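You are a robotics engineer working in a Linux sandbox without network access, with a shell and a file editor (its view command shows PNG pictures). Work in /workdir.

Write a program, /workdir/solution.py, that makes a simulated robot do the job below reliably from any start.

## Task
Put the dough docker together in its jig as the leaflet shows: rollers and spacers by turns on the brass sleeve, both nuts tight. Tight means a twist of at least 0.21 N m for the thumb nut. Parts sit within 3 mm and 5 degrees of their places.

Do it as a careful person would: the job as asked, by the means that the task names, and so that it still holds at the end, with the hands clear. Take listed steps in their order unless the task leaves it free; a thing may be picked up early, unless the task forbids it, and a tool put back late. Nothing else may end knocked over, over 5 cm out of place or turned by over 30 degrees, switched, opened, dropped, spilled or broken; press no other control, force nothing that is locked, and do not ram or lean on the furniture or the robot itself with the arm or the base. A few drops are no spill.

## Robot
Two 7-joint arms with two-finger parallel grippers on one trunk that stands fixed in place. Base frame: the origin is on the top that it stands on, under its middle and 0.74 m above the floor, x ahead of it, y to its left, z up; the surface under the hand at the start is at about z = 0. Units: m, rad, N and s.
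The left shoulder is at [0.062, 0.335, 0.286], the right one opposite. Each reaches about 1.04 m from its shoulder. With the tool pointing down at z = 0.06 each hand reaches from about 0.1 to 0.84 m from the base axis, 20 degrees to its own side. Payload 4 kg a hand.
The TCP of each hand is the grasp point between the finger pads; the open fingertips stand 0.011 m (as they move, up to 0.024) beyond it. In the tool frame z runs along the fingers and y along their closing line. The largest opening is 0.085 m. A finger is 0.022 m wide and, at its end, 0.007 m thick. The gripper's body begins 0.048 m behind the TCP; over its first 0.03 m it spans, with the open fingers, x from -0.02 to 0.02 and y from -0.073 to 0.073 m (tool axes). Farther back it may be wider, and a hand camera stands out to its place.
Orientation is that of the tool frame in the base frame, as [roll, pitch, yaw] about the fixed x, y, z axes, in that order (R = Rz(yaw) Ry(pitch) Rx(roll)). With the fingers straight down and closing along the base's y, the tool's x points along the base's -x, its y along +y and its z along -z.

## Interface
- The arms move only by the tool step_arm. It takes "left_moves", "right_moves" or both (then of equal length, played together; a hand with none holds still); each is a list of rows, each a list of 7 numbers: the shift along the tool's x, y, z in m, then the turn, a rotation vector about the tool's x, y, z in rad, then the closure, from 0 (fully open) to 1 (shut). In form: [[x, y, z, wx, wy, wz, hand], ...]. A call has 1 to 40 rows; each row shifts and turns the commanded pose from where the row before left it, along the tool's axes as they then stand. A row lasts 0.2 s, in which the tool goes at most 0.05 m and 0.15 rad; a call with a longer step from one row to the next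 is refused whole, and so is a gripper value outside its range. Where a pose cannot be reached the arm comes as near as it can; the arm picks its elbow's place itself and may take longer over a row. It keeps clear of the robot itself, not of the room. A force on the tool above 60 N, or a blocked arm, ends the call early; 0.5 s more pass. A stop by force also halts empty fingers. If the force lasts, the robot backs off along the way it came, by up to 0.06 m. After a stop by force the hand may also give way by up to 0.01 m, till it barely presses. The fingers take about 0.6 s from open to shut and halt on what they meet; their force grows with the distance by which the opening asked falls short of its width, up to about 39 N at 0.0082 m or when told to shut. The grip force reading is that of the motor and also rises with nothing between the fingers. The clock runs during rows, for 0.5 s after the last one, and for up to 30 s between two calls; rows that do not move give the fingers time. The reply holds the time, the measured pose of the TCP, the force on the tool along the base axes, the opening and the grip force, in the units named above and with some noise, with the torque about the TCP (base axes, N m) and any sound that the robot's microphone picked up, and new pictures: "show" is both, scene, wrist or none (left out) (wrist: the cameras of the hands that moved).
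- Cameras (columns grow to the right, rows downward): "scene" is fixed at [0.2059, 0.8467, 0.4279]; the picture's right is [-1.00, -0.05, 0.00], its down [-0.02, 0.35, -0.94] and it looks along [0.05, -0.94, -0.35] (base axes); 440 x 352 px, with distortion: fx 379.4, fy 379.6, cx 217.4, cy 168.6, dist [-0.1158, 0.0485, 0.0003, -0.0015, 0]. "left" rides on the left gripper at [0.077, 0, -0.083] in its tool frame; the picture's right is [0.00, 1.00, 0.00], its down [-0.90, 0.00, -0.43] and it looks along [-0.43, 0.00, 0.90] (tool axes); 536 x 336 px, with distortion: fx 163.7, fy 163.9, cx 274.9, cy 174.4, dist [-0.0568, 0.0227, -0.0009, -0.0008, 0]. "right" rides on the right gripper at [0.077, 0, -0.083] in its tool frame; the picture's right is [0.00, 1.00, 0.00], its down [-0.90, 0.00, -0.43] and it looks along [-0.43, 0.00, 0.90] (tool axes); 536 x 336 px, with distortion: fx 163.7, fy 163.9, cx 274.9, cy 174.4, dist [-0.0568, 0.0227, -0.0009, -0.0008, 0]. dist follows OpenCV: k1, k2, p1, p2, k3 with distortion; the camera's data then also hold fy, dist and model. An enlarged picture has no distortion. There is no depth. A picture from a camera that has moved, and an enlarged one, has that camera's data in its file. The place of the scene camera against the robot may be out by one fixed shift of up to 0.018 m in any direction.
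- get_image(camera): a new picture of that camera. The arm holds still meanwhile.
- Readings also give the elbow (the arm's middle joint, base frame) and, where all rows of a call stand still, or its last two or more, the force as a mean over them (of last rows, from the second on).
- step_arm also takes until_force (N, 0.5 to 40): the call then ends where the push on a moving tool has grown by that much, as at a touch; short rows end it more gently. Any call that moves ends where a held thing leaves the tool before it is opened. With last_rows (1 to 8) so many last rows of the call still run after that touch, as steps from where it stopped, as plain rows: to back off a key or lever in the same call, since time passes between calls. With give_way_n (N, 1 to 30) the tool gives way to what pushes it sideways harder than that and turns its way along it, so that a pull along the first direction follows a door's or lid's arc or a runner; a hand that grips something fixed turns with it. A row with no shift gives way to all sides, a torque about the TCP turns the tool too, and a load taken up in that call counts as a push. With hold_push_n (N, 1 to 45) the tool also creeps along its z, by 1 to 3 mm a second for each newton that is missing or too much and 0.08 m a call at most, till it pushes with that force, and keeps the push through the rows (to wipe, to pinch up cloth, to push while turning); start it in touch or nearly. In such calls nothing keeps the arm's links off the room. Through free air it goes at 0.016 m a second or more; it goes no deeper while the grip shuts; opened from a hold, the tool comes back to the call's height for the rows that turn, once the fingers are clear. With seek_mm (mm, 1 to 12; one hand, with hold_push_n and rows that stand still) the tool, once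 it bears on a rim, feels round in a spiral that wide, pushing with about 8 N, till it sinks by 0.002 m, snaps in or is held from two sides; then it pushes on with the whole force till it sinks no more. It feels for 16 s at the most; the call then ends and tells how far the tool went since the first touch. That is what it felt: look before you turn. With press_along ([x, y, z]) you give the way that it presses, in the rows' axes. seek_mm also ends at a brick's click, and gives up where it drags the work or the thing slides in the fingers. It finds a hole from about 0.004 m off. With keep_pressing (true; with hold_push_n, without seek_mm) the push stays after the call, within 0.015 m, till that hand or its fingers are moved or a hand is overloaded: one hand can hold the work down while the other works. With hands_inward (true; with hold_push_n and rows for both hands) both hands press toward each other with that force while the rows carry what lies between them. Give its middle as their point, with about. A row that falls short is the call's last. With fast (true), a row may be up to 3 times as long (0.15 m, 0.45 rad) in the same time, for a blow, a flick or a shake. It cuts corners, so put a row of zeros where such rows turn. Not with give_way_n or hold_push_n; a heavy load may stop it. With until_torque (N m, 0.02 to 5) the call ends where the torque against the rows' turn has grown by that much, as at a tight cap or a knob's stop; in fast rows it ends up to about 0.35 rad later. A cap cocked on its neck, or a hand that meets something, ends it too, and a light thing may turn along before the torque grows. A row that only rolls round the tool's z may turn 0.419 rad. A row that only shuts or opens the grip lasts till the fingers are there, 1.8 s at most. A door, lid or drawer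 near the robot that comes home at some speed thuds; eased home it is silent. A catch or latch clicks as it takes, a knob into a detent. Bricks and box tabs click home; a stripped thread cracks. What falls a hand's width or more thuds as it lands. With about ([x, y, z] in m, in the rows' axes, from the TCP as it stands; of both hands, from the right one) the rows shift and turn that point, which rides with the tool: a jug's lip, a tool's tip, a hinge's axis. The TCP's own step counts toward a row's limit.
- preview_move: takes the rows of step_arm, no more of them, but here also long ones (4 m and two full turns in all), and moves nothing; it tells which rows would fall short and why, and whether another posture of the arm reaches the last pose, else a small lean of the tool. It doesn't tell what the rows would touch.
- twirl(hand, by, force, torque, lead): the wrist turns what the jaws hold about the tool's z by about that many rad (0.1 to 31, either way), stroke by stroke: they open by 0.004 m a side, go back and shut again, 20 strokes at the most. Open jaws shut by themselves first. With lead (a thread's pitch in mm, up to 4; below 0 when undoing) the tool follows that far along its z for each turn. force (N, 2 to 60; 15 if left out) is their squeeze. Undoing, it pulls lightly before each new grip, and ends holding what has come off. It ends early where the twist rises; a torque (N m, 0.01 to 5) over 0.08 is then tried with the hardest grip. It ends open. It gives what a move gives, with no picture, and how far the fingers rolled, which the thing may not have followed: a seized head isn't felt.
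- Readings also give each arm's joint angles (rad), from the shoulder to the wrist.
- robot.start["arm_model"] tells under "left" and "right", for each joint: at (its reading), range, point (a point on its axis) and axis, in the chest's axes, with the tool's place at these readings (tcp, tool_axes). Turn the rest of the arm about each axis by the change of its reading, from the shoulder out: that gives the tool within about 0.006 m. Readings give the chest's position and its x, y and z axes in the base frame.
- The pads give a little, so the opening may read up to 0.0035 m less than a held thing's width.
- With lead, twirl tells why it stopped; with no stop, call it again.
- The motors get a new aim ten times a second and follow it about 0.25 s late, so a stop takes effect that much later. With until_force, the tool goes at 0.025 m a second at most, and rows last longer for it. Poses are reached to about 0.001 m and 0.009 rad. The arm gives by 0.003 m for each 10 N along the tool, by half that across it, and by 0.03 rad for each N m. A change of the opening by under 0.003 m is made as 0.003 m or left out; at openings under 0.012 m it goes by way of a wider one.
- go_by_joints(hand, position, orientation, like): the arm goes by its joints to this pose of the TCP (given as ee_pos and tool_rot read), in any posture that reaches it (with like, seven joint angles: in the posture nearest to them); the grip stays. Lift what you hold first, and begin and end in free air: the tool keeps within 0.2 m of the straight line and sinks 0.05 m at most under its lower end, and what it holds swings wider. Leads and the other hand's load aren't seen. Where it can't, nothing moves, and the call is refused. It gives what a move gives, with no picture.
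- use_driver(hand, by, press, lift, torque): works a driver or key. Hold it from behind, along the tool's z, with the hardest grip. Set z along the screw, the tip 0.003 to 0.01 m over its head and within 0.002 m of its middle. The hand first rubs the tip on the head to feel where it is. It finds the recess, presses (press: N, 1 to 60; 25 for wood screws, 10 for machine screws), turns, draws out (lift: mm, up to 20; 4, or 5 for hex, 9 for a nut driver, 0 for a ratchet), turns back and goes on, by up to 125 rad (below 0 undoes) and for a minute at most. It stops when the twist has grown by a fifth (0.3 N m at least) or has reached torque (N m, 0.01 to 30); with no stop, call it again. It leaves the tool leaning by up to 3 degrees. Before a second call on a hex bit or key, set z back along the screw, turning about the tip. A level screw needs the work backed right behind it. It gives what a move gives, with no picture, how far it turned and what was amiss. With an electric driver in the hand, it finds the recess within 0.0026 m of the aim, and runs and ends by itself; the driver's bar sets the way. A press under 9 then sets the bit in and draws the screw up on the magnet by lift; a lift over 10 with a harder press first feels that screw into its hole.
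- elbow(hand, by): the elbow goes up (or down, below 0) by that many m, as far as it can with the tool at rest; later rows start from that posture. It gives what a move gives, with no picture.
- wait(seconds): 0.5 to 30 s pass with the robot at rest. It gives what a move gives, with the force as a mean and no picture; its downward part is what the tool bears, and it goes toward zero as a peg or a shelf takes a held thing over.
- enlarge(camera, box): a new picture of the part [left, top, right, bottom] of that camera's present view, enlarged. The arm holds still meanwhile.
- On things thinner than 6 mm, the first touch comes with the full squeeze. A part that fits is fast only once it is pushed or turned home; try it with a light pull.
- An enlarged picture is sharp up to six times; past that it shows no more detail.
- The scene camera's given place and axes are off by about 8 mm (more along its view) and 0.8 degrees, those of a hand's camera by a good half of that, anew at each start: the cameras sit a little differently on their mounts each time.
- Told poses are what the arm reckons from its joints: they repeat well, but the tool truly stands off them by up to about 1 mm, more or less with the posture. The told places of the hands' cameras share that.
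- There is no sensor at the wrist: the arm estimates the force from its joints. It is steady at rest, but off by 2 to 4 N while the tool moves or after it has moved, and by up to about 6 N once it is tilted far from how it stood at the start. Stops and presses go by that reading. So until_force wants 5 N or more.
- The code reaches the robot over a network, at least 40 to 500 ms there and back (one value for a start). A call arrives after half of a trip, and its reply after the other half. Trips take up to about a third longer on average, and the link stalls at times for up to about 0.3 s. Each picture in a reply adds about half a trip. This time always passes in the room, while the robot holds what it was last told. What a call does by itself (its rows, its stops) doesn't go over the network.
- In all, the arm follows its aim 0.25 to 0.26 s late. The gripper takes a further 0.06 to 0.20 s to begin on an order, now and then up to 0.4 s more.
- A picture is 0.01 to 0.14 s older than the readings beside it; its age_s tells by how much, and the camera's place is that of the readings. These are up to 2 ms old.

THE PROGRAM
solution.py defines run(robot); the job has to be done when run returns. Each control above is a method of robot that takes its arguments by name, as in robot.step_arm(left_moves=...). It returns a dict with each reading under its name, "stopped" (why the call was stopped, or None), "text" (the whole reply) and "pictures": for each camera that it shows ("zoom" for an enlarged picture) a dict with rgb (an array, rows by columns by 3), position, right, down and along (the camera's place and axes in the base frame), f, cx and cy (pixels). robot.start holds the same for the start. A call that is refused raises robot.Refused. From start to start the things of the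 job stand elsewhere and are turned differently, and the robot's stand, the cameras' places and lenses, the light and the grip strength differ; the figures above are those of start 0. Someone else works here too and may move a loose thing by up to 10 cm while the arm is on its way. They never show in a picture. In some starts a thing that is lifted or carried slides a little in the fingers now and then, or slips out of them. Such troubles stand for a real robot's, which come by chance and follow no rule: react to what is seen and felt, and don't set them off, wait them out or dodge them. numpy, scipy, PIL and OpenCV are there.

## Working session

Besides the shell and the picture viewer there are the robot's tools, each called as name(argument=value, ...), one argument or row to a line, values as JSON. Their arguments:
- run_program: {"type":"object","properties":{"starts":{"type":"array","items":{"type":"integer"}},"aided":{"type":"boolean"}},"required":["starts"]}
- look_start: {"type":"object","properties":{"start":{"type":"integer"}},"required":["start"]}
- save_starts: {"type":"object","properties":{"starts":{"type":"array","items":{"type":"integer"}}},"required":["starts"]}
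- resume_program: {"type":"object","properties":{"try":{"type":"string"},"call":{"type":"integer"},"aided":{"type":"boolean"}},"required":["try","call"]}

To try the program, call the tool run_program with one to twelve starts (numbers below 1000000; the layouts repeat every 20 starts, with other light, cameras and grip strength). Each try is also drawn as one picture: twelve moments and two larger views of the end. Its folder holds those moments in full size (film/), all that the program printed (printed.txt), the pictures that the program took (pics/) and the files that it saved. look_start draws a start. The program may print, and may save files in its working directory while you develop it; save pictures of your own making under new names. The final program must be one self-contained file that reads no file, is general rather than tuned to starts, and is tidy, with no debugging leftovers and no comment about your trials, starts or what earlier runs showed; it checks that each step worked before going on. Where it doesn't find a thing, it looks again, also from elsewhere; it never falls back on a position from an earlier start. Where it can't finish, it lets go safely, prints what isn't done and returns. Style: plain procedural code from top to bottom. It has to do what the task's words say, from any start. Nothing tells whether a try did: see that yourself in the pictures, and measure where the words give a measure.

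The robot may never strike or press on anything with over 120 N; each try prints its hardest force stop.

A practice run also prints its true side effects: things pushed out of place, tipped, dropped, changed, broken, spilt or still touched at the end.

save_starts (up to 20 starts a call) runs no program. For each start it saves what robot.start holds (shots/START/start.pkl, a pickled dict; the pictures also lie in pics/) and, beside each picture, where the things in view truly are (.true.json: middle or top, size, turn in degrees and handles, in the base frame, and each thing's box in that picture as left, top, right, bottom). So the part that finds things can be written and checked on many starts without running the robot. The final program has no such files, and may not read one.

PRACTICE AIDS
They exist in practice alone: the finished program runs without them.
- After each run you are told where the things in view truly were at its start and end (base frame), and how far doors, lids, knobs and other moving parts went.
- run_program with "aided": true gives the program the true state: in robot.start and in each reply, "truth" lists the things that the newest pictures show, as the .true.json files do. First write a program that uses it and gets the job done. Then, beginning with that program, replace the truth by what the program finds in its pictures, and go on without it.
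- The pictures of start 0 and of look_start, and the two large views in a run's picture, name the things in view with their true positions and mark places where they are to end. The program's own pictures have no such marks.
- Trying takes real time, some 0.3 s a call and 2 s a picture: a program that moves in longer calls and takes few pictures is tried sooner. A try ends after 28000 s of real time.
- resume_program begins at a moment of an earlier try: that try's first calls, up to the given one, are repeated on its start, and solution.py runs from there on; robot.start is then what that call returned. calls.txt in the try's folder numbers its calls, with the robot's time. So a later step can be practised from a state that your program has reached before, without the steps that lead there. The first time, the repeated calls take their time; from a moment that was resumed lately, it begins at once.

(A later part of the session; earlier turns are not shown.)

```bash
cd /workdir; cat src/4_find.py
```

```text
# ---------------------------------------------------------------- recognising things

def colour_masks(view):
    """For each kind of thing, the pixels that have about its colour, judged against the wooden top's."""
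    tone = cv2.GaussianBlur(np.log(view.rgb.astype(np.float32) + 8), (0, 0), 0.8)
    values = np.dstack([tone[..., 1], tone[..., 0] - tone[..., 1], tone[..., 2] - tone[..., 1]])
    woody = (values[..., 1] - values[..., 2] > 0.2) & (values[..., 1] > 0.03)
    if woody.mean() > 0.3 or view.hand not in S.wood:
        S.wood[view.hand] = np.median(values[woody], axis=0)
    light, red, blue = np.moveaxis(values - S.wood[view.hand], -1, 0)
    grey, brass = (abs(red + 0.22) < 0.14) & (abs(blue - 0.35) < 0.2), blue < -0.22
    masks = {"board": (red < -0.36) & (blue > 0.5), "jig": grey & (light < -0.1), "plate": grey & (light > -0.1),
             "roller": grey & (light > 0.0), "spacer": (red < -0.42) & (blue < 0.3),
             "nut": brass | (light > 0.45) & (blue < 0.32), "grip": (light < -0.25) & (red > 0.03),
             "sleeve": brass | (light < -0.3) & (red > -0.35) & (blue < 0.3), "brass": brass}
    masks["wood"] = (abs(red) < 0.1) & (abs(blue) < 0.16) & (light > -0.45) & ~masks["grip"]
    masks["empty"] = masks["wood"] | masks["board"]
    return masks


def opened(mask, size):
    """The mask without what is thinner than so many pixels."""
    return cv2.morphologyEx(mask.astype(np.uint8), cv2.MORPH_OPEN, np.ones((size, size)))


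def within(view, mask, points):
    """Which of the points show in the mask."""
    pixels = project(view, points)
    columns, rows = np.clip(np.round(pixels), 0, np.array(mask.shape[::-1]) - 1).astype(int).T
    return in_sight(view, pixels) & (mask[rows, columns] > 0)


def silhouette(view, part):
    return cv2.convexHull(np.clip(project(view, outline(view, part)[0]), -9999, 9999).astype(np.float32))


def cover(view, part):
    """The mask of the pixels that a part takes up."""
    corners = np.round(silhouette(view, part)).astype(np.int32)
    return cv2.fillConvexPoly(np.zeros(view.rgb.shape[:2], np.uint8), corners, 1) > 0


def tint(view, mask, part):
    """The share of a part's pixels that lie in the mask."""
    covered = cover(view, part)
    return (mask & covered).sum() / max(covered.sum(), 1)


def coloured(view, masks, part, share):
    """Whether about this share of a part's pixels has its colour; a sleeve mirrors much, but shows some brass."""
    if part.kind == "sleeve" and (masks["brass"] & cover(view, part)).sum() < 4e-5 * pixels_per_metre(view, part.p) ** 2:
        return False
    return tint(view, masks[part.kind], part) > share * (0.6 if part.kind == "sleeve" else 1.0)


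def patches(view, mask, least, most):
    """The middle pixels of the mask's patches whose area on the top lies between these bounds."""
    found = []
    for contour in cv2.findContours(mask.astype(np.uint8), cv2.RETR_LIST, cv2.CHAIN_APPROX_NONE)[0]:
        if len(contour) > 12 and cv2.contourArea(contour, True) < 0:
            rim = cv2.convexHull(contour)[:, 0].astype(float)
            area = cv2.contourArea(on_level(view, rim, 0.005)[:, :2].astype(np.float32))
            if least < area < most and rays(view, rim)[:, 2].max() < -0.4:
                found.append(np.array(cv2.minAreaRect(contour)[0]))
    return found


def seeds(view, mask, point):
    """Pixels, 2 cm apart, all over the mask round a point; they find a part whose patch runs into others."""
    size = 1 + 2 * round(0.003 * pixels_per_metre(view, point))
    cells = np.unique(np.round(on_level(view, np.argwhere(opened(mask, size))[:, ::-1], 0.0) / 0.02), axis=0) * 0.02
    return [project(view, cell) for cell in cells if apart(cell[:2], point[:2]) < 0.22]


def attitudes(kind):
    """The axes in which a thing may lie: those of it standing, and those of it leaning or fallen over."""
    period, count = {"jig": (np.pi, 36), "plate": (np.pi, 36), "roller": (PIN_STEP, 6)}.get(kind, (1.0, 1))
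    standing = [rot(k * period / count * Z) for k in range(count)]
    if kind in TUBES:
        return standing, [rot(np.pi / 2 * bearing(angle)) for angle in np.arange(0, np.pi, np.pi / 24)]
    if kind == "plate":
        return standing, standing
    tilts = {"jig": (), "roller": (0.3,)}.get(kind, (0.4, 0.8, 1.2, np.pi / 2))
    return standing, [rot(tilt * bearing(angle)) @ R for tilt in tilts for angle in np.arange(12) * np.pi / 6 for R in standing[::2]]


def supports(kind, point):
    """The levels on which a loose part about this point may rest."""
    off = abs((point - S.jig.p) @ S.jig.R)[:2]
    if "plate" not in S.wanted and point[2] > SLEEVE_TOP and (off < (POST_X, SHAPES["plate"].radius)).all():
        return (PLATE_TOP,)
    if (off < JIG_HALF).all():
        return JIG_TOP, FRAME_TOP
    return 0.0, PLATE_REST if kind == "plate" else BOARD_TOP


def laid(view, kind, pixel, R):
    """The things with these axes that would show at a pixel, for what they may rest on."""
    if kind == "jig":
        return [thing(kind, on_level(view, pixel, 0.0), R)]
    height = resting_height(kind, R)
    high, low = (supports(kind, on_level(view, pixel, level + height)) for level in (PLATE_TOP, JIG_TOP))
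    levels = high if PLATE_TOP in high else low if kind == "plate" else [np.mean(low)]
    return [thing(kind, on_level(view, pixel, level + height), R) for level in levels]


def recognise(view, kind, pixel, span, step):
    """The thing of this kind that best explains the edges round a pixel, however it lies."""
    best = thing(kind, 0 * Z)
    for choices, handicap in zip(attitudes(kind), (0.0, 0.04)):
        options = [option for R in choices for option in laid(view, kind, pixel, R)]
        for option in options:
            search(view, option, step, [span * X, span * Y])
        for option in sorted(options, key=lambda option: -option.score)[:3]:
            lean = 0.2 if handicap else 1e-6
            fit([view], option, [span, span, 0.006, lean, lean, 0.1], step * np.array([2, 1.5, 1, 0.7, 0.5]))
            if option.score > best.score + handicap:
                best = option
        if best.score > 0.75:
            break
    return best


def right_way_up(views, nut):
    """The nut with its collar at the end where it shows, or else at the hidden end."""
    options, evidence = [nut, turned_over(nut)], []
    for option in options:
        fit(views, option, [0.003, 0.003, 0.003, 0.05, 0.05, 1e-6])
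        hidden = unit(eye(views[0])[0] - option.p) @ option.R[:, 2] > 0.3
        collar = agreement(views[0], thing("collar", option.p, option.R), grid(0.0004, 0.0008 * X, 0.0008 * Y))
        evidence.append(0.35 if hidden else collar.max())
    return options[np.argmax(evidence)]


def own_patch(view, ring):
    """The hull of the patch that has a ring's colour and about its size and place; None if there is none."""
    scale, pixel = pixels_per_metre(view, ring.p), project(view, ring.p).tolist()
    size = 1 + 2 * round(0.0006 * scale)
    mask = opened(1 - opened(~colour_masks(view)[ring.kind], size), size)
    for contour in cv2.findContours(mask, cv2.RETR_EXTERNAL, cv2.CHAIN_APPROX_SIMPLE)[0]:
        hull = cv2.convexHull(contour).astype(np.float32)
        if 2.2e-4 < cv2.contourArea(hull) / scale ** 2 < 1.1e-3 and cv2.pointPolygonTest(hull, pixel, True) > -0.008 * scale:
            return hull
    return None


def overlap(first, second):
    shared = cv2.intersectConvexConvex(first, second)[0]
    return shared / (cv2.contourArea(first) + cv2.contourArea(second) - shared)


def centroid(hull):
    moments = cv2.moments(hull)
    return np.array([moments["m10"], moments["m01"]]) / moments["m00"]


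def by_silhouette(views, part):
    """A ring seen from the side has few clear edges; this lays it so that it fills its patch, if it can."""
    hulls = [own_patch(view, part) for view in views]
    if any(hull is None for hull in hulls):
        return part

    def filling(option):
        return np.mean([overlap(silhouette(view, option), hull) for view, hull in zip(views, hulls)])

    def misfit(change, option):
        option = changed(option, change)
        afloat = max(0.0, abs(option.p[2] - resting_height(part.kind, option.R) - 0.008) - 0.014)
        return 50 * afloat - filling(option) - 0.25 * np.mean([agreement(view, option) for view in views])

    options, middle = [], centroid(hulls[0])
    for tilt, angle in product(np.arange(1, 12 if part.kind == "nut" else 7) * np.pi / 12, np.arange(24) * np.pi / 12):
        R = rot(tilt * bearing(angle))
        off = centroid(silhouette(views[0], *laid(views[0], part.kind, middle, R))) - middle
        options += laid(views[0], part.kind, middle - off, R)
    settings = {"initial_simplex": np.eye(6, 5) * [0.002, 0.002, 0.002, 0.1, 0.1], "maxfev": 120}
    results = [(minimize(misfit, np.zeros(5), (option,), "Nelder-Mead", options=settings), option)
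               for option in sorted(options, key=lambda option: misfit(np.zeros(5), option))[:4]]
    result, option = min(results, key=lambda pair: pair[0].fun)
    best = changed(option, result.x)
    best.score = LIKELY
    return best if filling(best) > 0.85 else part


def out_of_question(view, kind, pixel):
    """Whether a pixel shows the docker itself, a tall thing of the room or a place beyond all reach."""
    ray = np.array([on_level(view, pixel, z) for z in np.arange(0.005, POST_TOP, 0.01)])
    for x in (0.0,) if kind == "plate" else (POST_X, -POST_X):
        if np.hypot(*(ray - on_jig(x, 0))[:, :2].T).min() < 0.016:
            return True
    beside = np.hypot(*(S.room[:, None, :2] - ray[2:, :2]).T).T
    return ((beside < 0.01) & (S.room[:, 2:3] > ray[2:, 2])).any() or all(
        apart(ray[0, :2], S.arms[hand].shoulder[:2]) > 0.95 for hand in S.calibrated)


def identify(view, masks, kind, pixel, span=0.006):
    """The loose part of this kind that shows about a pixel; None unless its shape and its colour bear it out."""
    if out_of_question(view, kind, pixel):
        return None
    part = recognise(view, kind, pixel, 0.014 if kind in TUBES else span, 0.002)
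    if kind in RINGS and part.score < LIKELY:
        part = by_silhouette([view], part)
    borne_out = part.score > 0.52 and coloured(view, masks, part, 0.38 if part.score < 0.78 else 0.15)
    return part if borne_out and not out_of_question(view, kind, project(view, part.p)) else None


def forget(part):
    S.parts = [other for other in S.parts if other is not part]


def enter(part):
    """Puts a part, if any, on the list of loose parts, unless a likelier one is listed at its place."""
    rival = part and next((other for other in S.parts if apart(other.p[:2], part.p[:2]) < 0.02), None)
    if part is None or rival and rival.score >= part.score:
        return
    if rival and rival.kind == part.kind:
        vars(rival).update(vars(part))
    else:
        forget(rival)
        S.parts.append(part)


def note_parts(view, kinds):
    """Brings the list of loose parts, and of bare spots, up to date with a picture."""
    masks = colour_masks(view)
    S.parts = [part for part in S.parts if not in_sight(view, project(view, outline(view, part)[0])).all()
               or tint(view, masks["empty"], part) < 0.85]
    for kind in kinds:
        for pixel in patches(view, masks[kind], *SHAPES[kind].patch):
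            enter(identify(view, masks, kind, pixel))
    disc = np.vstack([arc(0, 0, 0, radius)[:, :3] for radius in (0.01, 0.025, 0.04)])
    for spot in at_height(np.round(eye(view)[0] / 0.05) * 0.05, 0) + grid(0.05, 0.25 * X, 0.25 * Y):
        if within(view, masks["wood"], spot + disc).all() and all(apart(spot, other) > 0.01 for other in S.bare):
            S.bare.append(spot)


def stereo_points(first, second):
    """The places of the pixels that match between two pictures taken side by side, but for standing parts."""
    (p, R), baseline = eye(first), eye(second)[0] - eye(first)[0]
    right = unit(baseline)
    down = unit(np.cross(R[:, 2], right))
    axes = np.c_[right, down, np.cross(right, down)]
    flat = np.dstack(np.meshgrid(np.arange(-360, 260), np.arange(-170, 170))) / first.f
    along = np.dstack([flat, np.ones(flat.shape[:2])]) @ axes.T
    pixels = [project(view, eye(view)[0] + along) for view in (first, second)]
    matcher = cv2.StereoSGBM_create(0, 96, 7, P1=1200, P2=4700, disp12MaxDiff=1, uniquenessRatio=12,
                                    speckleWindowSize=80, speckleRange=1)
    disparity = matcher.compute(sample(first.rgb, pixels[0]), sample(second.rgb, pixels[1])) / 16
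    points = p + along * (first.f * np.linalg.norm(baseline) / np.maximum(disparity, 1))[..., None]
    masks = colour_masks(first)
    of_parts = sample(cv2.dilate(opened(masks["grip"] | masks["brass"], 3), np.ones((7, 7))), pixels[0]) > 0
    return points[in_sight(first, pixels[0]) & in_sight(second, project(second, points)) & (disparity > 8) & ~of_parts]


def map_room(pairs):
    """Columns for the tall things round the work, such as the leaflets."""
    points = np.vstack([stereo_points(*pair) for pair in pairs])
    points = points[(points[:, 2] > 0.04) & (points[:, 2] < 0.3)]
    for view in [view for pair in pairs for view in pair]:
        seen_through = cv2.erode(colour_masks(view)["empty"].astype(np.uint8), np.ones((5, 5)))
        points = points[~within(view, seen_through, points)]
    known = [*robot_columns()[:, :2], on_jig(POST_X, 0)[:2], on_jig(-POST_X, 0)[:2]]
    for place, radius in zip(known, [0.11] * (len(known) - 2) + [0.06] * 2):
        points = points[np.hypot(*(points[:, :2] - place).T) > radius]
    cells, index = np.unique(np.round(points[:, :2] / 0.015), axis=0, return_inverse=True)
    heights = [points[index.ravel() == k, 2] for k in range(len(cells))]
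    S.room = np.array([[*(0.015 * cell), np.percentile(z, 90) + 0.01, 0.011] for cell, z in zip(cells, heights)
                       if len(z) >= 8]).reshape(-1, 4)
    crowd = np.array([len(near) for near in cKDTree(S.room[:, :2]).query_ball_point(S.room[:, :2], 0.06)], int)
    S.room = S.room[crowd >= 14]
```

```bash
cd /workdir; cat src/5_plan.py
```

```text
# ---------------------------------------------------------------- planning

def hand_hull(width):
    """Balls (x, y, z, radius) that cover the fingers, and balls that cover the rest of the hand."""
    tip, half = fingertip(width), width / 2
    fingers = [[x, s * (half + radius), tip - back, radius] for s in (1, -1) for x in (-0.0075, 0, 0.0075)
               for back, radius in ((0.0035, 0.0035), (0.012, 0.0045), (0.024, 0.006))]
    body = [[0, s * y, z, radius] for s in (1, -1) for y, z, radius in
            ((half + 0.012, tip - 0.043, 0.015), (0.04 + 0.3 * half, -0.052, 0.02), (0.045, -0.078, 0.024))]
    body += [[0, 0, -0.072, 0.024], [0.024, 0, -0.094, 0.02], [-0.024, 0, -0.094, 0.02], [0, 0, -0.11, 0.042],
             [0, 0, -0.15, 0.045], [0, 0, -0.18, 0.065], [0, 0, -0.24, 0.05], [0, 0, -WRIST_TO_TCP, 0.055],
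             [0.082, 0, -0.092, 0.028], [0.055, 0, -0.115, 0.028]]
    return np.array(fingers), np.array(body)


def gap(balls, pose, columns):
    """The least room between balls that ride with a pose and upright columns (x, y, top, radius)."""
    centres = pose[0] + balls[:, :3] @ pose[1].T
    room = centres[:, 2] - balls[:, 3]
    if len(columns):
        beside = np.hypot(centres[:, :1] - columns[:, 0], centres[:, 1:2] - columns[:, 1]) - columns[:, 3]
        above = centres[:, 2:] - columns[:, 2]
        outside = np.hypot(np.maximum(beside, 0), np.maximum(above, 0)) + np.minimum(np.maximum(beside, above), 0)
        room = np.minimum(room, outside.min(1) - balls[:, 3])
    return room.min()


def robot_columns():
    """Columns for the arms' feet, and for the mast between them."""
    feet = [[*S.arms[hand].shoulder[:2], 0.3, 0.05] for hand in HANDS]
    return np.array(feet + [[x, 0.0, top, radius] for x, top, radius in MAST])


def tall_things(part=None, post=None):
    """Columns for all that stands in the way, but for the part to be taken or the post to be served."""
    columns = list(robot_columns())
    columns += [[*on_jig(x, 0)[:2], top, radius] for x, top, radius in S.docker if S.jig and x != post]
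    for other in S.parts:
        if other is not part and other.kind in TUBES and upright(other):
            columns.append([*other.p[:2], other.p[2] + SHAPES[other.kind].half, SHAPES[other.kind].radius + 0.004])
    return np.vstack([columns, S.room])


def plan_way(hand, poses, width, columns, height=TRAVEL_HEIGHT, wrist_room=0.0):
    """A way from overhead through the poses, with the arm's postures and a cost; None if there is none."""
    columns = columns[np.hypot(*(columns[:, :2] - poses[0][0][:2]).T) < 0.45]
    top = overhead(hand, poses[0], height)
    for swivel in (0, 0.35, -0.35, 0.7, -0.7):
        bents = []
        for pose in poses[::-1] + [top]:
            bents.insert(0, posture(hand, pose, swivel, *bents[:1]))
            if bents[0] is None:
                break
        if bents[0] and abs(np.diff([bent.angles for bent in bents], axis=0)).max() < 1.3:
            break
    else:
        return None
    if abs(bents[-1].angles[6]) > S.arms[hand].limits[6, 1] - wrist_room:
        return None
    fingers, body = hand_hull(width)
    passed = poses + [(poses[0][0] + k * (top[0] - poses[0][0]), top[1]) for k in (0.25, 0.5, 1.0)]
    forearm = np.c_[np.linspace(bents[-1].wrist, bents[-1].elbow, 5), np.full(5, 0.05)]
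    room = min([gap(body, pose, columns) for pose in passed] + [gap(forearm, (0 * Z, np.eye(3)), columns)])
    if room < 0.003 or min(gap(fingers, pose, columns) for pose in passed) < -0.0005:
        return None
    cost = (abs(swivel) + 40 * max(0.0, 0.035 - room) + 0.25 * apart(bents[1].angles, joints(hand))
            + 20 * max(0.0, 0.28 - bents[-1].span, bents[-1].span - 0.70) + 2 * max(0.0, 0.45 - abs(bents[-1].angles[5]))
            + max(0.0, abs(bents[-1].angles[6]) - 2.4))
    return Record(hand=hand, top=top, poses=poses, angles=[bent.angles for bent in bents], cost=cost, width=width)


def was_refused(hand, R, refused):
    return any(way.hand == hand and np.linalg.norm(turn_between(way.top[1], R)) < 0.45 for way in refused)


def cheapest(ways):
    return min((way for way in ways if way), key=lambda way: way.cost, default=None)


def carrying(held, centre, yaw, tilt=0.0):
    """The tool's pose that has the held part at this place, upright or tilted about the closing line."""
    R = rot(yaw * Z) @ rot(tilt * Y) @ held.R.T
    return centre - R @ held.p, R


def lowest_hold(held, step):
    """How low the part's middle can be brought on its post before the post's tip meets the palm."""
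    return max(step.z, POST_TOP + 0.006 - (0.048 + held.p[2]))


def aside_pose(held, step, yaw):
    """The pose from which the camera sees both the held part and the post."""
    p, R = carrying(held, on_jig(step.x, POST_TOP + 0.018 + underside(held.kind)), yaw)
    forward = unit(at_height(np.cross(R[:, 1], -Z), 0))
    return p - (0.032 * R[:, 1] if held.kind == "plate" else (0.018 + SHAPES[held.kind].width / 2) * forward), R


def plan_placing(hand, held, step, refused=()):
    """The best way to bring a held part onto its post."""
    period = {"plate": np.pi, "roller": PIN_STEP}.get(held.kind, np.pi / 8)
    columns, ways = tall_things(post=step.x), []
    for yaw in heading(S.jig.R[:, 0]) + step.turn + np.arange(0, 2 * np.pi - 0.01, period):
        poses = [aside_pose(held, step, yaw), carrying(held, on_jig(step.x, lowest_hold(held, step)), yaw)]
        if not was_refused(hand, poses[0][1], refused):
            way = plan_way(hand, poses, SHAPES[held.kind].width + 0.012, columns, travel_height(held.kind))
            if way:
                way.yaw = yaw
                ways.append(way)
    return cheapest(ways)


def plan_over_post(hand, x, heights, refused=(), wrist_room=0.0):
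    """The best way for an empty hand to point straight down at a post, through these heights."""
    columns = tall_things(post=x)
    turns = [rot(yaw * Z) @ DOWN for yaw in heading(-tool(hand)[1][:, 0]) + np.arange(0, 2 * np.pi, np.pi / 8)]
    return cheapest(plan_way(hand, [(on_jig(x, z), R) for z in heights], 0.05, columns, wrist_room=wrist_room)
                    for R in turns if not was_refused(hand, R, refused))


def plan_setting_down(hand, held, refused=()):
    """The best way to put a held part on a bare spot of the top, as nearly upright as the hand can turn it."""
    columns, ways, width = tall_things(), [], SHAPES[held.kind].width + 0.012
    taken = [(S.jig.p, 0.15)] + [(part.p, 0.08) for part in S.parts] + [(column, 0.18) for column in robot_columns()]
    spots = [spot for spot in S.bare if all(apart(place[:2], spot[:2]) > reach for place, reach in taken)]
    for tilt in np.radians((0, 20, 40, 70, 80, 90, 180) if held.kind in RINGS else (0, 90)):
        above = (resting_height(held.kind, rot(tilt * Y)) + 0.003) * Z
        if gap(hand_hull(width)[1], carrying(held, above, 0.0, tilt), []) < 0.003:
            continue
        for spot in sorted(spots, key=lambda spot: apart(spot, S.jig.p))[:30:2]:
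            square = cheapest(plan_way(hand, [(spot + 0.025 * Z, rot(yaw * Z) @ DOWN)], width, columns) for yaw in (0, 2, 4))
            for yaw in np.arange(0, 2 * np.pi, np.pi / 4) if square else ():
                p, R = carrying(held, spot + above, yaw, tilt)
                way = not was_refused(hand, R, refused) and plan_way(hand, [(p + HOVER * Z, R), (p, R)], width, columns)
                if way:
                    way.cost += square.cost
                    way.place = spot + above, yaw, tilt
                    ways.append(way)
        if ways:
            break
    return cheapest(ways)


def plan_sliding(part, refused):
    """The best way for shut fingertips to press on a lying part and slide it to where it has more room."""
    columns, reach = tall_things(part=part), SHAPES[part.kind].width / 2 + 0.012

    def crowding(shift):
        room = min((np.hypot(*(columns[:, :2] - (end + shift)[:2]).T) - columns[:, 3]).min() for end in ends_of(part))
        covered = np.hypot(*(part.clutter[:, :2] - (part.p + shift)[:2]).T) < reach
        return part.clutter[covered, 2].sum() - 200 * min(room - reach, 0.02)

    shift = min((0.04 * bearing(heading(S.jig.R[:, 0]) + k * np.pi / 4) for k in range(8)), key=crowding)
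    for lean in (0.0, 0.35, 0.6):
        ways = []
        for hand, yaw in product(S.calibrated, np.arange(0, 2 * np.pi, np.pi / 8)):
            R = rot(yaw * Z) @ DOWN @ rot(-lean * Y)
            top = part.p + resting_height(part.kind, part.R) * Z - R @ [HALF_PAD * (lean > 0), 0, fingertip(0.0)]
            if not was_refused(hand, R, refused):
                ways.append(plan_way(hand, [(top + 2 * HOVER * Z, R), (top, R), (top + shift, R)], 0.0, columns))
        if any(ways):
            break
    return cheapest(ways)


def hold(kind, lean, depth, over):
    """The part's pose in the tool's axes for a grasp that leans by this angle about the closing line.

    The fingers' farthest corners are depth below the part's top, and over beyond its axis.
    """
    shape = SHAPES[kind]
    R = rot(-lean * Y) @ DOWN
    sideways = -R[:, 0] * (np.sign(lean) or 1.0)
    tip = (R[:, 2] * (shape.half - depth + HALF_PAD * abs(np.sin(lean)))
           + sideways * (over - HALF_PAD * abs(np.cos(lean))))
    return thing(kind, fingertip(shape.width) * Z - tip, R)


def holds(part):
    """The ways to hold a part, each with a cost; a nut on its head is taken from the side, to turn it over."""
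    shape = SHAPES[part.kind]
    if part.R[2, 2] < -0.5:
        return [(0.1 * (65 - lean), turned_over(hold(part.kind, np.radians(lean), 0.0085, 0.012))) for lean in (65, 57, 50)]
    if part.R[2, 2] > 0.5:
        leans = (0, 6, -6) if part.kind == "roller" else (0, 10, -10, 20, -20, 30, 40)
        depth = min(shape.depth, part.p[2] + shape.half - 0.0015) if upright(part) else shape.depth
        return [(0.05 * abs(lean) + 0.3 * (lean < 0), hold(part.kind, np.radians(lean), depth,
                 HALF_PAD + 0.009 * abs(np.sin(np.radians(lean))))) for lean in leans]
    depths = (0.035, 0.05, 0.06) if part.kind in TUBES else (shape.depth + 0.004,)
    return [(0.03 * abs(lean + 50) + 10 * depth, hold(part.kind, np.radians(lean), depth, min(0.010, shape.radius - 0.0015)))
            for lean in (-50, -40, -60, -30, -70) for depth in depths]


def plan_turning(step, spun, refused):
    """The best way to lean past the sleeve, take a roller on it by two opposite pins and turn it back by spun."""
    frame = [[*on_jig(x, 0)[:2], FRAME_TOP + 0.003, 0.0215] for x in np.linspace(-POST_X, POST_X, 12)]
    columns, ways = np.vstack([tall_things(), frame]), []
    for hand, lean, k in product(S.calibrated, np.radians((-35, -40, 40, 50, 60)), range(12)):
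        held = hold("roller", lean, 0.0125, 2 * HALF_PAD * np.cos(lean))
        yaw = heading(S.jig.R[:, 0]) + step.turn + k * PIN_STEP
        poses = [carrying(held, on_jig(step.x, z), yaw + turn) for z, turn in ((0.15, spun), (step.z, spun), (step.z, 0.0))]
        if not was_refused(hand, poses[0][1], refused):
            ways.append(plan_way(hand, poses, 2 * PIN_REACH, columns))
    return cheapest(way for way in ways if way and way.hand == S.busy) or cheapest(ways)


def stances(part):
    """The part's axes for each direction from which the fingers may close on it."""
    if part.kind == "plate":
        return [part.R @ rot(turn * Z) for turn in (0, np.pi)]
    if part.kind == "roller":
        return [part.R @ rot((k + 0.5) * PIN_STEP * Z) for k in range(12)]
    ends = (1, -1) if abs(part.R[2, 2]) <= 0.5 and part.kind != "nut" else (1,)
    axes = []
    for axis in [end * part.R[:, 2] for end in ends]:
        level = unit(np.cross(Z, axis) + 1e-9 * Y)
        axes += [np.c_[np.cross(level, axis), level, axis] @ rot(k * np.pi / 12 * Z) for k in range(24)]
    return axes


def to_be_righted(part):
    """A ring needs a square hold to go on its post, so one that does not lie flat is first laid so."""
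    return part.kind in RINGS and part.R[2, 2] < 0.98


def plan_grasp(part, step, refused, changeover):
    """The best way to take a part, with a hand and a hold that can also bring it where it is to go.

    changeover is the cost of taking it with the hand that is not at work.
    """
    columns, best = tall_things(part=part), None
    width, wide_open = SHAPES[part.kind].width + 0.014, np.vstack(hand_hull(WIDEST))
    for (extra, held), hand in product(holds(part), S.calibrated):
        extra += changeover * (hand != S.busy)
        if best and extra > best.cost:
            continue
        ways = []
        for axes in stances(part):
            R = axes @ held.R.T
            p = part.p - R @ held.p
            if R[2, 2] < -0.4 and abs(R[2, 1]) < 0.45 and not was_refused(hand, R, refused):
                way = plan_way(hand, [(p + HOVER * Z, R), (p, R)], width, columns)
                if way and gap(wide_open, way.poses[0], columns) > 0.002:
                    way.cost += extra + 3 * abs(R[2, 1]) + 300 * max(0.0, 0.001 - gap(hand_hull(width)[0], (p, R), part.clutter))
                    way.held = thing(part.kind, held.p, held.R @ rot((part.kind == "roller") * PIN_STEP / 2 * Z))
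                    ways.append(way)
        way = cheapest(ways)
        if way and (best is None or way.cost < best.cost):
            if plan_setting_down(hand, way.held) if to_be_righted(part) else plan_placing(hand, way.held, step):
                best = way
    return best
```

```bash
cd /workdir; cat src/6_look.py
```

```text
# ---------------------------------------------------------------- looking round

def go_above(point, forward, height):
    """Brings a camera high above a point, as near as an arm can; returns the way, or None.

    The way's second pose lies a little to the side, for a stereo picture.
    """
    columns, ways = tall_things(), []
    places = [point] + [point + reach * bearing(k * np.pi / 3) for reach in (0.1, 0.2) for k in range(6)]
    places = [place for place in places if all(apart(place[:2], arm.shoulder[:2]) > 0.16 for arm in S.arms.values())]
    for hand, place, turn in product(S.calibrated or HANDS, places, np.arange(-np.pi, np.pi, np.pi / 4)):
        p, R = overhead(hand, (place, rot((heading(forward) + turn) * Z) @ DOWN), height)
        inward = np.sign((0.4 - apart(p[:2], S.arms[hand].shoulder[:2])) * (p - S.arms[hand].shoulder) @ R[:, 1])
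        way = plan_way(hand, [(p, R), (p + 0.05 * (inward or 1) * R[:, 1], R)], WIDEST, columns, height)
        if way:
            way.cost += abs(wrapped(turn, np.pi)) + 0.3 * abs(turn) + 15 * apart(p[:2], point[:2]) + (hand != S.busy)
            ways.append(way)
    for way in sorted(ways, key=lambda way: way.cost)[:16:3]:
        if go_high(way):
            open_wide(way.hand)
            return way
    return None


def open_wide(hand):
    if S.asked[hand] < WIDEST:
        set_fingers(hand, WIDEST)


def look_down(hand, point):
    """An enlarged picture of the top round a point."""
    return look(hand, at_height(point, 0), 0.17)


def look_over(hand, point, kind, combing=False):
    """Notes the loose parts round a point, and makes sure of doubtful ones of this kind in larger pictures."""
    wide = look_down(hand, point)
    note_parts(wide, S.wanted)
    masks = colour_masks(wide)
    for pixel in seeds(wide, masks[kind], at_height(point, 0)) if combing else ():
        enter(identify(wide, masks, kind, pixel, 0.012))
    for part in list(S.parts):
        if part.kind == kind and part.score < SURE and in_sight(wide, project(wide, part.p)):
            view = look(hand, ends_of(part))
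            seen = identify(view, colour_masks(view), kind, project(view, part.p))
            forget(part)
            if seen and seen.score >= LIKELY:
                part.p, part.R, part.score = seen.p, seen.R, max(seen.score, SURE)
                enter(part)


def find_jig():
    """Finds the jig, and by the blue board on its right which way round it stands."""
    for x, y in ((0.36, 0.1), (0.36, 0.45), (0.36, -0.3), (0.6, 0.0), (0.2, 0.0), (0.2, 0.7), (0.2, -0.7)):
        way = go_above(np.array([x, y, 0.0]), X, 0.40)
        if way is None:
            continue
        wide = look(way.hand)
        masks = colour_masks(wide)
        greys = [opened(masks["jig"], 5), opened(masks["jig"] | masks["plate"], 5), masks["jig"]]
        for pixel in [pixel for grey in greys for pixel in patches(wide, grey, 0.012, 0.032)]:
            middle = at_height(on_level(wide, pixel, 0.01), 0)
            view = look(way.hand, middle, 0.13)
            jig = recognise(view, "jig", project(view, middle), 0.018, 0.003)
            middle, yaw = on_level(view, project(view, jig.p), 0.0), heading(jig.R[:, 0])
            field = middle + grid(0.01, 0.12 * bearing(yaw), 0.12 * bearing(yaw + np.pi / 2))
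            blue = [within(wide, masks["board"], field - 0.25 * bearing(yaw + turn)).sum() for turn in (0, np.pi)]
            if jig.score > 0.45 and max(blue) > 60 + 3 * min(blue):
                S.jig = thing("jig", middle, rot((yaw + np.pi * np.argmax(blue)) * Z))
                return
    raise Stuck("the jig and the parts board are not to be seen")


def vantages(along, across):
    """Points round the jig, in a winding order."""
    points = [S.jig.p + S.jig.R @ [x, y, 0] for k, x in enumerate(along) for y in across[::(-1) ** k]]
    return points if apart(points[0], tool(S.busy)[0]) < apart(points[-1], tool(S.busy)[0]) else points[::-1]


def survey():
    """Finds the jig, the tall things about it and the loose parts, and calibrates the cameras."""
    find_jig()
    tiles, pairs = [], []
    for point in vantages((0.3, 0.0, -0.3), (-0.13, 0.13)):
        way = go_above(point, -S.jig.R[:, 1], 0.36)
        if way:
            tiles.append(look_down(way.hand, point))
            first = look(way.hand)
            if move(way.hand, way.poses[1:]):
                pairs.append((first, look(way.hand)))
    if not pairs:
        raise Stuck("the top cannot be looked over")
    map_room(pairs)
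    for hand in sorted(HANDS, key=lambda hand: hand != S.busy):
        calibrate(hand, 0.0) or calibrate(hand, 0.4)
    if not S.calibrated:
        raise Stuck("neither hand camera could be calibrated on the jig")
    map_room(pairs)
    for view in tiles:
        note_parts(view, SHAPES)


def calibrate(hand, twist):
    """Looks at the jig from several sides, to learn where it is and how the camera sits on this hand."""
    columns, square, leaning = tall_things(), [], []
    for yaw in np.arange(0, 2 * np.pi, np.pi / 8):
        R = rot(yaw * Z) @ DOWN
        square.append(plan_way(hand, [(on_jig(0, 0.215) - 0.04 * R[:, 0], R)], WIDEST, columns))
        leaning.append(plan_way(hand, [(on_jig(0, 0.2) - 0.02 * R[:, 0], R @ rot(0.45 * Y))], WIDEST, columns))
    square, leaning = list(filter(None, square)), list(filter(None, leaning))
    if len(square) < 6 or not leaning:
        return False
    middle = np.clip(np.median([way.angles[1][6] for way in square]), -1.0, 1.0) + twist
    picks, views = [(square, middle - 1.5), (square, middle), (leaning, middle), (square, middle + 1.5)], []
    for ways, angle in picks if joints(hand)[6] < middle else picks[::-1]:
        for way in sorted(ways, key=lambda way: abs(way.angles[1][6] - angle) + 0.3 * way.cost)[:3]:
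            if go_high(way) and go_low(way):
                views.append(look(hand, [on_jig(x, z) for x in (-0.075, 0.075) for z in (0, 0.1)], 0.045))
                break
    return len(views) >= 3 and fit_mount(hand, views)


def fit_mount(hand, views):
    """Fits the jig's place and the camera's seat together; tells whether they explain the pictures."""
    S.mount_error[hand] = np.zeros(6)
    seen = [thing("jig", S.jig.p, S.jig.R) for _ in views]
    for view, jig in zip(views, seen):
        search(view, jig, 0.003, [0.03 * X, 0.03 * Y], np.outer([-0.06, -0.03, 0, 0.03, 0.06], Z))
    slopes = np.vstack([np.c_[np.eye(2), -view.R[:2, :2]] for view in views])
    guess = np.linalg.lstsq(slopes, np.concatenate([jig.p[:2] for jig in seen]), rcond=None)[0]
    S.mount_error[hand][:2] = guess[2:]
    jig = thing("jig", at_height(guess, 0), max(seen, key=lambda jig: jig.score).R)
    fit(views, jig, [0.01, 0.01, 0.0003, 1e-6, 1e-6, 0.05], np.repeat([0.007, 0.005, 0.003, 0.002, 0.001], 4),
        mount_doubt=[0.005, 0.005, 0.012, 0.01, 0.01, 0.01])
    if jig.score > 0.6:
        S.jig = S.calibrated[hand] = jig
    return jig.score > 0.6


def failures(part):
    return sum(failed.kind == part.kind and apart(failed.p, part.p) < 0.02 for failed in S.failed)


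def find(kind):
    """A loose part of this kind. Looks first where a part went missing, and all round if none is known for sure."""
    places = sorted((at_height(part.p, 0) for part in S.parts if part.kind == kind), key=lambda p: apart(p, S.jig.p))
    places += vantages((0.2, -0.2), (-0.05, 0.2)) + vantages((0.45, 0.15, -0.15, -0.45), (-0.2, 0.05, 0.3))
    while S.missed or places and all(part.kind != kind or part.score < SURE or failures(part) > 1 for part in S.parts):
        point = (S.missed or places).pop(0)
        way = go_above(point, -S.jig.R[:, 1], TRAVEL_HEIGHT)
        if way:
            look_over(way.hand, point, kind, combing=True)
    parts = [part for part in S.parts if part.kind == kind and failures(part) < 4]
    if not parts:
        raise Stuck(f"no loose {kind} that can be taken is to be seen")
    return min(parts, key=lambda part: (part.score < SURE, failures(part), apart(part.p, S.jig.p)))


def examine(hand, part):
    """Looks at a part from close by and from higher up; updates its pose and tells whether it is there."""
    near = look(hand, ends_of(part), 0.045)
    move(hand, [overhead(hand, S.aim[hand], S.aim[hand][0][2] + HOVER)])
    far = look(hand, ends_of(part), 0.06)
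    seen = recognise(near, part.kind, project(near, part.p), 0.015, 0.0015)
    search(far, seen, 0.001, [0.025 * unit(seen.p - eye(near)[0])])
    fit([near, far], seen, [0.005, 0.005, 0.005, 0.1, 0.1, 0.1])
    if seen.kind == "nut":
        seen = right_way_up([near, far], seen)
    if seen.kind in RINGS and (seen.score < 0.65 or abs(unit(eye(near)[0] - seen.p) @ seen.R[:, 2]) < 0.6):
        seen = by_silhouette([near, far], seen)
    if abs(seen.R[2, 2]) > np.cos(0.2 if seen.kind == "nut" else 0.13):
        seen.R = swing(seen.R[:, 2], np.sign(seen.R[2, 2]) * Z) @ seen.R
        fit([near, far], seen, [0.005, 0.005, 0.005, 1e-6, 1e-6, 0.1])
        rest = seen.p[2] - resting_height(seen.kind, seen.R)
        support = min(supports(seen.kind, seen.p), key=lambda level: abs(level - rest))
        if abs(support - rest) < 0.0025:
            seen.p = on_level(near, project(near, seen.p), seen.p[2] + support - rest)
            fit([near, far], seen, [0.002, 0.002, 1e-6, 1e-6, 1e-6, 0.05], (0.0008, 0.0006))
    seen.p = on_level(near, project(near, seen.p), max(seen.p[2], resting_height(seen.kind, seen.R)))
    masks = colour_masks(far)
    mounted = min(apart(seen.p[:2], on_jig(x, 0)[:2]) for x in (POST_X, -POST_X)) < 0.01
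    if mounted or seen.score < 0.48 or not coloured(far, masks, seen, 0.15):
        return False
    around = at_height(seen.p, 0.004) + grid(0.004, 0.06 * X, 0.06 * Y)
    strange = opened(~masks["empty"] & (cv2.dilate(cover(far, seen).astype(np.uint8), np.ones((13, 13))) == 0), 7)
    tops = np.where(within(far, strange, around), 0.02, np.where(within(far, masks["board"], around), BOARD_TOP, 0))
    seen.score = max(seen.score, SURE)
    seen.clutter = np.c_[around[:, :2], tops, np.full(len(tops), 0.002)][tops > 0]
    vars(part).update(vars(seen))
    return True


def measure_in_hand(hand):
    """Looks at the held part, which may have slid, and updates its pose in the fingers.

    One picture tells little of its depth, so a part that is about where it was gripped keeps that depth.
    """
    held = S.held[hand]
    view = look(hand, ends_of(in_base(held, tool(hand))), 0.012 + min(SHAPES[held.kind].width / 2, 0.022))
    p, R = view.tool
    gripped, stay, slid = (in_base(held, view.tool) for _ in range(3))
    search(view, stay, 0.0005, [0.002 * R[:, 0], 0.0015 * R[:, 1], 0.002 * R[:, 2]])
    fit([view], stay, [0.002, 0.001, 0.001, 0.004, 0.01, 0.01], axes=R)
    ray = stay.p - eye(view)[0]
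    at_depth = stay.p - ray * ((stay.p - gripped.p) @ R[:, 2]) / (ray @ R[:, 2])
    if apart(at_depth, gripped.p) < 0.0012:
        stay.p = at_depth
    search(view, slid, 0.001, [0.012 * R[:, 0], 0.012 * R[:, 2]], np.outer(np.arange(-0.5, 0.51, 0.05), R[:, 1]))
    fit([view], slid, [0.004, 0.001, 0.004, 0.01, 0.1, 0.01], axes=R)
    seen = slid if slid.score > stay.score + 0.06 else stay
    S.held[hand] = thing(held.kind, R.T @ (seen.p - p), R.T @ seen.R)


def find_posts(hand, xs):
    """Looks at the tips of these posts and shifts the jig to them, for the frame has some play; tells if any shows."""
    shifts, scores = [], []
    for x in xs:
        post = thing("post", on_jig(x, POST_TOP))
        view = look(hand, post.p, 0.012)
        search(view, post, 0.0004, [0.003 * X, 0.003 * Y])
        fit([view], post, [0.001, 0.001, 1e-6, 1e-6, 1e-6, 1e-6], (0.0008, 0.0006, 0.0005))
        scores.append(post.score)
        if post.score > 0.5:
            shifts.append(post.p - on_jig(x, POST_TOP))
    if shifts:
        S.jig.p = S.jig.p + at_height(np.mean(shifts, axis=0), 0)
    return max(scores) > 0.25


def see_on_post(hand, step):
    """The step's part as it is seen on its post; None if it is not seen there."""
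    refused = []
    for _ in range(3):
        way = go(lambda others: plan_over_post(hand, step.x, [0.185], refused + others))
        if way is None:
            break
        part = thing(step.kind, on_jig(step.x, step.z), rot(step.turn * Z) @ S.jig.R)
        view = look(hand, ends_of(part) + [on_jig(step.x, POST_TOP)], 0.035)
        rise_to = min(0.026, (POST_TOP + 0.008 - step.z) / 2 + 0.003)
        part.p = part.p + (rise_to - 0.006) * Z
        turns = np.outer(np.arange(-3, 3) * PIN_STEP / 6 if step.kind == "roller" else [0], Z)
        search(view, part, 0.0007, [0.0007 * X, 0.0007 * Y, rise_to * Z], turns)
        fit([view], part, [0.0005, 0.0005, 0.002, 1e-6, 1e-6, 0.03], (0.001, 0.0008, 0.0006))
        if part.score > 0.4:
            return part
        refused.append(way)
    return None


def height_on_post(hand, step):
    """How far above its place the step's part is seen on its post; None if it is not seen there."""
    part = see_on_post(hand, step)
    return part and part.p[2] - step.z
```

```bash
cd /workdir; cat src/7_job.py
```

```text
# ---------------------------------------------------------------- the job

def begin(robot):
    vars(S).clear()
    S.robot, S.now = robot, dict(robot.start)
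    S.arms = {hand: read_arm(hand) for hand in HANDS}
    S.aim = {hand: tool(hand) for hand in HANDS}
    S.asked = {hand: WIDEST for hand in HANDS}
    S.lenses = robot.start["pictures"]
    S.mount = {hand: tool(hand)[1].T @ camera_axes(S.lenses[hand]) for hand in HANDS}
    S.mount_error = {hand: np.zeros(6) for hand in HANDS}
    S.skew = {hand: camera_skew(hand, S.lenses[hand]) for hand in HANDS}
    S.busy, S.held, S.calibrated, S.wood = None, {}, {}, {}
    S.jig, S.room = None, np.zeros((0, 4))
    S.docker = [(x, POST_TOP + 0.002, POST_RADIUS + 0.002) for x in (POST_X, -POST_X)]
    S.parts, S.failed, S.bare, S.missed, S.wanted = [], [], [], [], set(SHAPES)


def leaflet():
    """The steps: the part, where along the frame and how high its middle ends, and how it is turned."""
    steps = [("sleeve", POST_X, (FRAME_TOP + SLEEVE_TOP) / 2, 0.0)]
    for k in range(9):
        steps.append(("spacer" if k % 2 else "roller", POST_X, FRAME_TOP + 0.01 * k + 0.005, (k % 4 == 2) * PIN_STEP / 2))
    steps += [("grip", -POST_X, (FRAME_TOP + SLEEVE_TOP) / 2, 0.0), ("plate", 0.0, (SLEEVE_TOP + PLATE_TOP) / 2, 0.0)]
    steps += [("nut", x, PLATE_TOP + underside("nut"), 0.0) for x in (POST_X, -POST_X)]
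    return [Record(kind=kind, x=x, z=z, turn=turn) for kind, x, z, turn in steps]


def feel_down(hand, pose, guarded, force):
    """Goes down to a pose, and over the last stretch stops at a touch."""
    if move(hand, [(pose[0] + guarded * Z, pose[1])]):
        move(hand, [pose], step=0.02, until_force=force)


def grasp(way, part):
    """Goes down from above the part and grips it; tells whether it is in the fingers."""
    hand, (p, R) = way.hand, way.poses[1]
    set_fingers(hand, way.width)
    feel_down(hand, (p, R), 0.035 if part.kind in TUBES and upright(part) else 0.02, 6)
    short = tool(hand)[0] - p
    if np.linalg.norm(short) < 0.003:
        set_fingers(hand, 0.0)
        if holding(hand, part.kind):
            S.held[hand] = thing(part.kind, way.held.p - short[2] * R[2], way.held.R)
            move(hand, [(p + 0.025 * Z, R)], step=0.01, until_force=20)
            if tool(hand)[0][2] > p[2] + 0.018:
                forget(part)
                return True
            del S.held[hand]
        set_fingers(hand, way.width)
    move(hand, way.poses[:1])
    open_wide(hand)
    return False


def slide_clear(part):
    """Slides a part that cannot be gripped where it lies a little way, with the fingertips on top of it."""
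    way = go(lambda refused: plan_sliding(part, refused))
    if way:
        hand, (p, R) = way.hand, way.poses[1]
        set_fingers(hand, 0.0)
        feel_down(hand, (p - 0.01 * Z, R), 0.03, 5)
        if S.now["stopped"] and abs(tool(hand)[0][2] - p[2]) < 0.009:
            move(hand, [shifted(hand, way.poses[2][0] - p)], step=0.003, hold_push_n=6, press_along=(-R[2]).tolist())
        rise(hand)


def take(step):
    """Finds the step's part, looks at it from close by and grips it; returns the hand if it is ready to place it."""
    part, refused = find(step.kind), []
    glanced, examined, looks, misses = False, None, 0, 0
    while len(refused) < 14 and misses < 3:
        way = plan_grasp(part, step, refused, 0.8 + 1.5 * looks)
        if way is None:
            break
        hand, near = way.hand, close_by(way)
        if not (near or go_high(way)):
            refused.append(way)
            continue
        if examined != hand or not near and looks < 3:
            examined = None
            open_wide(hand)
        if not glanced:
            glanced = True
            look_over(hand, part.p, part.kind)
            if all(other is not part for other in S.parts):
                part.score = 0.0
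                break
        elif not go_low(way):
            refused.append(way)
        elif examined is None:
            examined, looks = hand, looks + 1
            if looks > 8 or not examine(hand, part):
                part.score = 0.0
                break
        elif not grasp(way, part):
            examined, misses = None, misses + 1
            refused.append(way)
        elif to_be_righted(part):
            set_down(hand)
            return None
        else:
            return hand
    if part.score >= SURE and not (part.kind in TUBES and upright(part)):
        slide_clear(part)
    forget(part)
    S.failed.append(part)
    S.missed = [at_height(part.p, 0)]
    return None


def let_go(hand):
    """Opens the fingers a little and lifts them clear."""
    set_fingers(hand, SHAPES[S.held.pop(hand).kind].width + 0.012)
    if tool(hand)[0][2] < 0.25:
        move(hand, [overhead(hand, S.aim[hand], S.aim[hand][0][2] + 0.045)], step=0.02)


def bottom_of_held(hand):
    return in_base(S.held[hand], tool(hand)).p[2] - underside(S.held[hand].kind)


def threaded(hand, step):
    """Whether the held part is so low that its post must be passing through it."""
    return bottom_of_held(hand) < {"nut": POST_TOP - 0.0017, "plate": SLEEVE_TOP + 0.003}.get(step.kind, SLEEVE_TOP - 0.007)


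def feel_for_bore(hand):
    """Circles the held part on the rim that it has met, until it slips over it."""
    call("step_arm", **{hand + "_moves": rows_along(hand, [S.aim[hand]] * 2, 1.0)},
         hold_push_n=8, seek_mm=4, press_along=(-tool(hand)[1][2]).tolist())
    S.aim[hand] = tool(hand)
    check_hold(hand)


def jiggle(hand):
    """Presses lightly while going to and fro, so that a bore that has caught on its post's shoulder slips past it."""
    sides = [side * axis for axis in S.jig.R.T[1::-1] for side in (0.0025, -0.0025, 0.0)]
    move(hand, [shifted(hand, side) for side in sides], step=0.001, hold_push_n=10, press_along=(-tool(hand)[1][2]).tolist())
    S.aim[hand] = tool(hand)


def lower_onto_post(hand, step):
    """Brings the held part down over its post; tells whether it went on."""
    blind = []
    for attempt in range(4):
        way = go(lambda refused: plan_placing(hand, S.held[hand], step, refused + blind))
        if way is None:
            return False
        measure_in_hand(hand)
        if step.kind == "plate":
            find_posts(hand, (POST_X, -POST_X))
        elif not find_posts(hand, (step.x,)):
            blind.append(way)
            if len(blind) == 3:
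                raise Stuck("the post is not standing where it was")
            continue
        held = S.held[hand]
        clear = carrying(held, on_jig(step.x, POST_TOP + 0.018 + underside(step.kind)), way.yaw)
        end = carrying(held, on_jig(step.x, lowest_hold(held, step) - 0.0005), way.yaw)
        if not move(hand, [clear], step=0.015):
            continue
        move(hand, [end], step=0.02, until_force=8)
        if attempt and not threaded(hand, step):
            feel_for_bore(hand)
            move(hand, [(at_height(S.aim[hand][0], end[0][2]), end[1])], step=0.02, until_force=8)
        if step.kind == "plate" and SLEEVE_TOP + 0.001 < bottom_of_held(hand) < PLATE_TOP + 0.002:
            jiggle(hand)
        missed_thread = step.kind == "nut" and bottom_of_held(hand) < PLATE_TOP + 0.002
        if threaded(hand, step) and not missed_thread:
            return True
        move(hand, [(at_height(S.aim[hand][0], clear[0][2]), clear[1])], step=0.015)
        if missed_thread:
            S.held[hand] = turned_over(held)
            return False
    return False


def set_down(hand):
    """Puts the held part on a bare spot, or failing that on what is below it, and lets go."""
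    with suppress(Slipped):
        way = go(lambda refused: plan_setting_down(hand, S.held[hand], refused))
        if way:
            measure_in_hand(hand)
            p, R = carrying(S.held[hand], *way.place)
            feel_down(hand, (p - 0.004 * Z, R), 0.02, 5)
        else:
            move(hand, [(at_height(S.aim[hand][0], 0.02), S.aim[hand][1])], until_force=6)
    S.missed = [at_height(tool(hand)[0], 0)]
    let_go(hand)


def press_down(hand, step):
    """Pushes a part that hangs on its post down with the fingertips."""
    width = 2 * SHAPES[step.kind].bore + 0.003
    lowest = max(step.z + SHAPES[step.kind].half + fingertip(width), POST_TOP - 0.042)
    way = go(lambda refused: plan_over_post(hand, step.x, [0.2, lowest], refused))
    if way:
        set_fingers(hand, width)
        move(hand, way.poses[1:], step=0.02, until_force=12)
        jiggle(hand)
        move(hand, way.poses[:1])
        open_wide(hand)


def turn_roller(step):
    """Turns a roller that has spun on its way down the sleeve until its pins stand as on the leaflet."""
    for _ in range(3):
        roller = see_on_post(S.busy, step)
        spun = wrapped(heading(roller.R[:, 0]) - heading(S.jig.R[:, 0]) - step.turn, PIN_STEP) if roller else 0.0
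        way = abs(spun) > np.radians(3.5) and go(lambda refused: plan_turning(step, spun, refused))
        if not way:
            return
        hand = way.hand
        set_fingers(hand, way.width + 0.012)
        feel_down(hand, way.poses[1], 0.02, 8)
        if apart(tool(hand)[0], way.poses[1][0]) < 0.003:
            set_fingers(hand, way.width - 0.004)
            move(hand, way.poses[2:], until_force=15)
            set_fingers(hand, way.width + 0.012)
        move(hand, way.poses[:1])


def turn_nut(hand, place, angle, torque):
    """Sets the open fingers squarely round the nut and turns it on; tells whether the twist rose to the torque."""
    R = S.aim[hand][1]
    move(hand, [(place, swing(R[:, 2], -Z) @ R)], until_force=6)
    reply = call("twirl", hand=hand, by=angle, force=15, torque=torque, lead=THREAD_PITCH_MM)
    S.aim[hand] = tool(hand)
    return "rose to the torque" in (reply["stopped"] or "")


def screw_on(hand, step, above):
    """Runs the nut that sits on its post down the thread and tightens it; tells whether it is tight."""
    home = step.z + SHAPES["nut"].half - SHAPES["nut"].depth + fingertip(SHAPES["nut"].width)
    height = home + max(above, 0.0)
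    if not go(lambda refused: plan_over_post(hand, step.x, [0.185, height, home], refused, wrist_room=1.5)):
        return False
    set_fingers(hand, 0.042)
    for _ in range(6):
        if turn_nut(hand, on_jig(step.x, height), 12.0, SNUG) or S.now["stopped"]:
            break
        height = max(home, height - 12.0 / (2 * np.pi) * THREAD_PITCH_MM / 1000)
    reached = [turn_nut(hand, on_jig(step.x, home), 1.6, TIGHT) for _ in range(2)]
    tight = any(reached) or turn_nut(hand, on_jig(step.x, home), 1.6, SNUG)
    set_fingers(hand, 0.045)
    move(hand, [shifted(hand, 0.04 * Z)])
    return tight


def put_on(step):
    """Fetches the step's part and puts it on its post; returns the hand and how far above its place the part is."""
    for _ in range(18):
        try:
            hand = take(step)
            felt = hand is not None and lower_onto_post(hand, step)
            if hand and not felt:
                set_down(hand)
            if not felt:
                continue
        except Slipped:
            print(f"The {step.kind} slipped out of the fingers; looking for it.")
            hand, felt = S.busy, False
        left_at = at_height(tool(hand)[0], 0)
        let_go(hand)
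        above = height_on_post(hand, step) if apart(left_at, on_jig(step.x, 0)) < 0.08 else None
        if above is not None or felt:
            return hand, 0.007 if above is None else above
        S.missed = [left_at]
    raise Stuck(f"the {step.kind} could not be brought to its post")


def do_step(step):
    """Puts the step's part on, and presses or screws it home."""
    hand, above = put_on(step)
    tight = step.kind != "nut"
    for _ in range(3):
        if tight and (above is None or above < 0.003):
            break
        if step.kind == "nut":
            tight = screw_on(hand, step, above or 0.0)
        else:
            press_down(hand, step)
        above = height_on_post(hand, step)
        if above is None and not tight:
            S.missed = [on_jig(step.x, 0)]
            hand, above = put_on(step)
    if not tight or (above or 0.0) >= 0.004:
        raise Stuck(f"the {step.kind} did not go home")
    if step.kind == "roller":
        turn_roller(step)


def run(robot):
    begin(robot)
    steps = leaflet()
    try:
        survey()
        while steps:
            S.wanted = {step.kind for step in steps}
            S.parts = [part for part in S.parts if part.kind in S.wanted]
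            do_step(steps[0])
            done = steps.pop(0)
            shape = SHAPES[done.kind]
            S.docker.append((done.x, done.z + shape.half, PIN_REACH if done.kind == "roller" else shape.radius + 0.002))
    except (Stuck, robot.Refused) as trouble:
        print(f"Stopped: {trouble}. Not done: {', '.join(step.kind for step in steps)}.")
    for hand in HANDS:
        if hand in S.held:
            set_down(hand)
        rise(hand)
```

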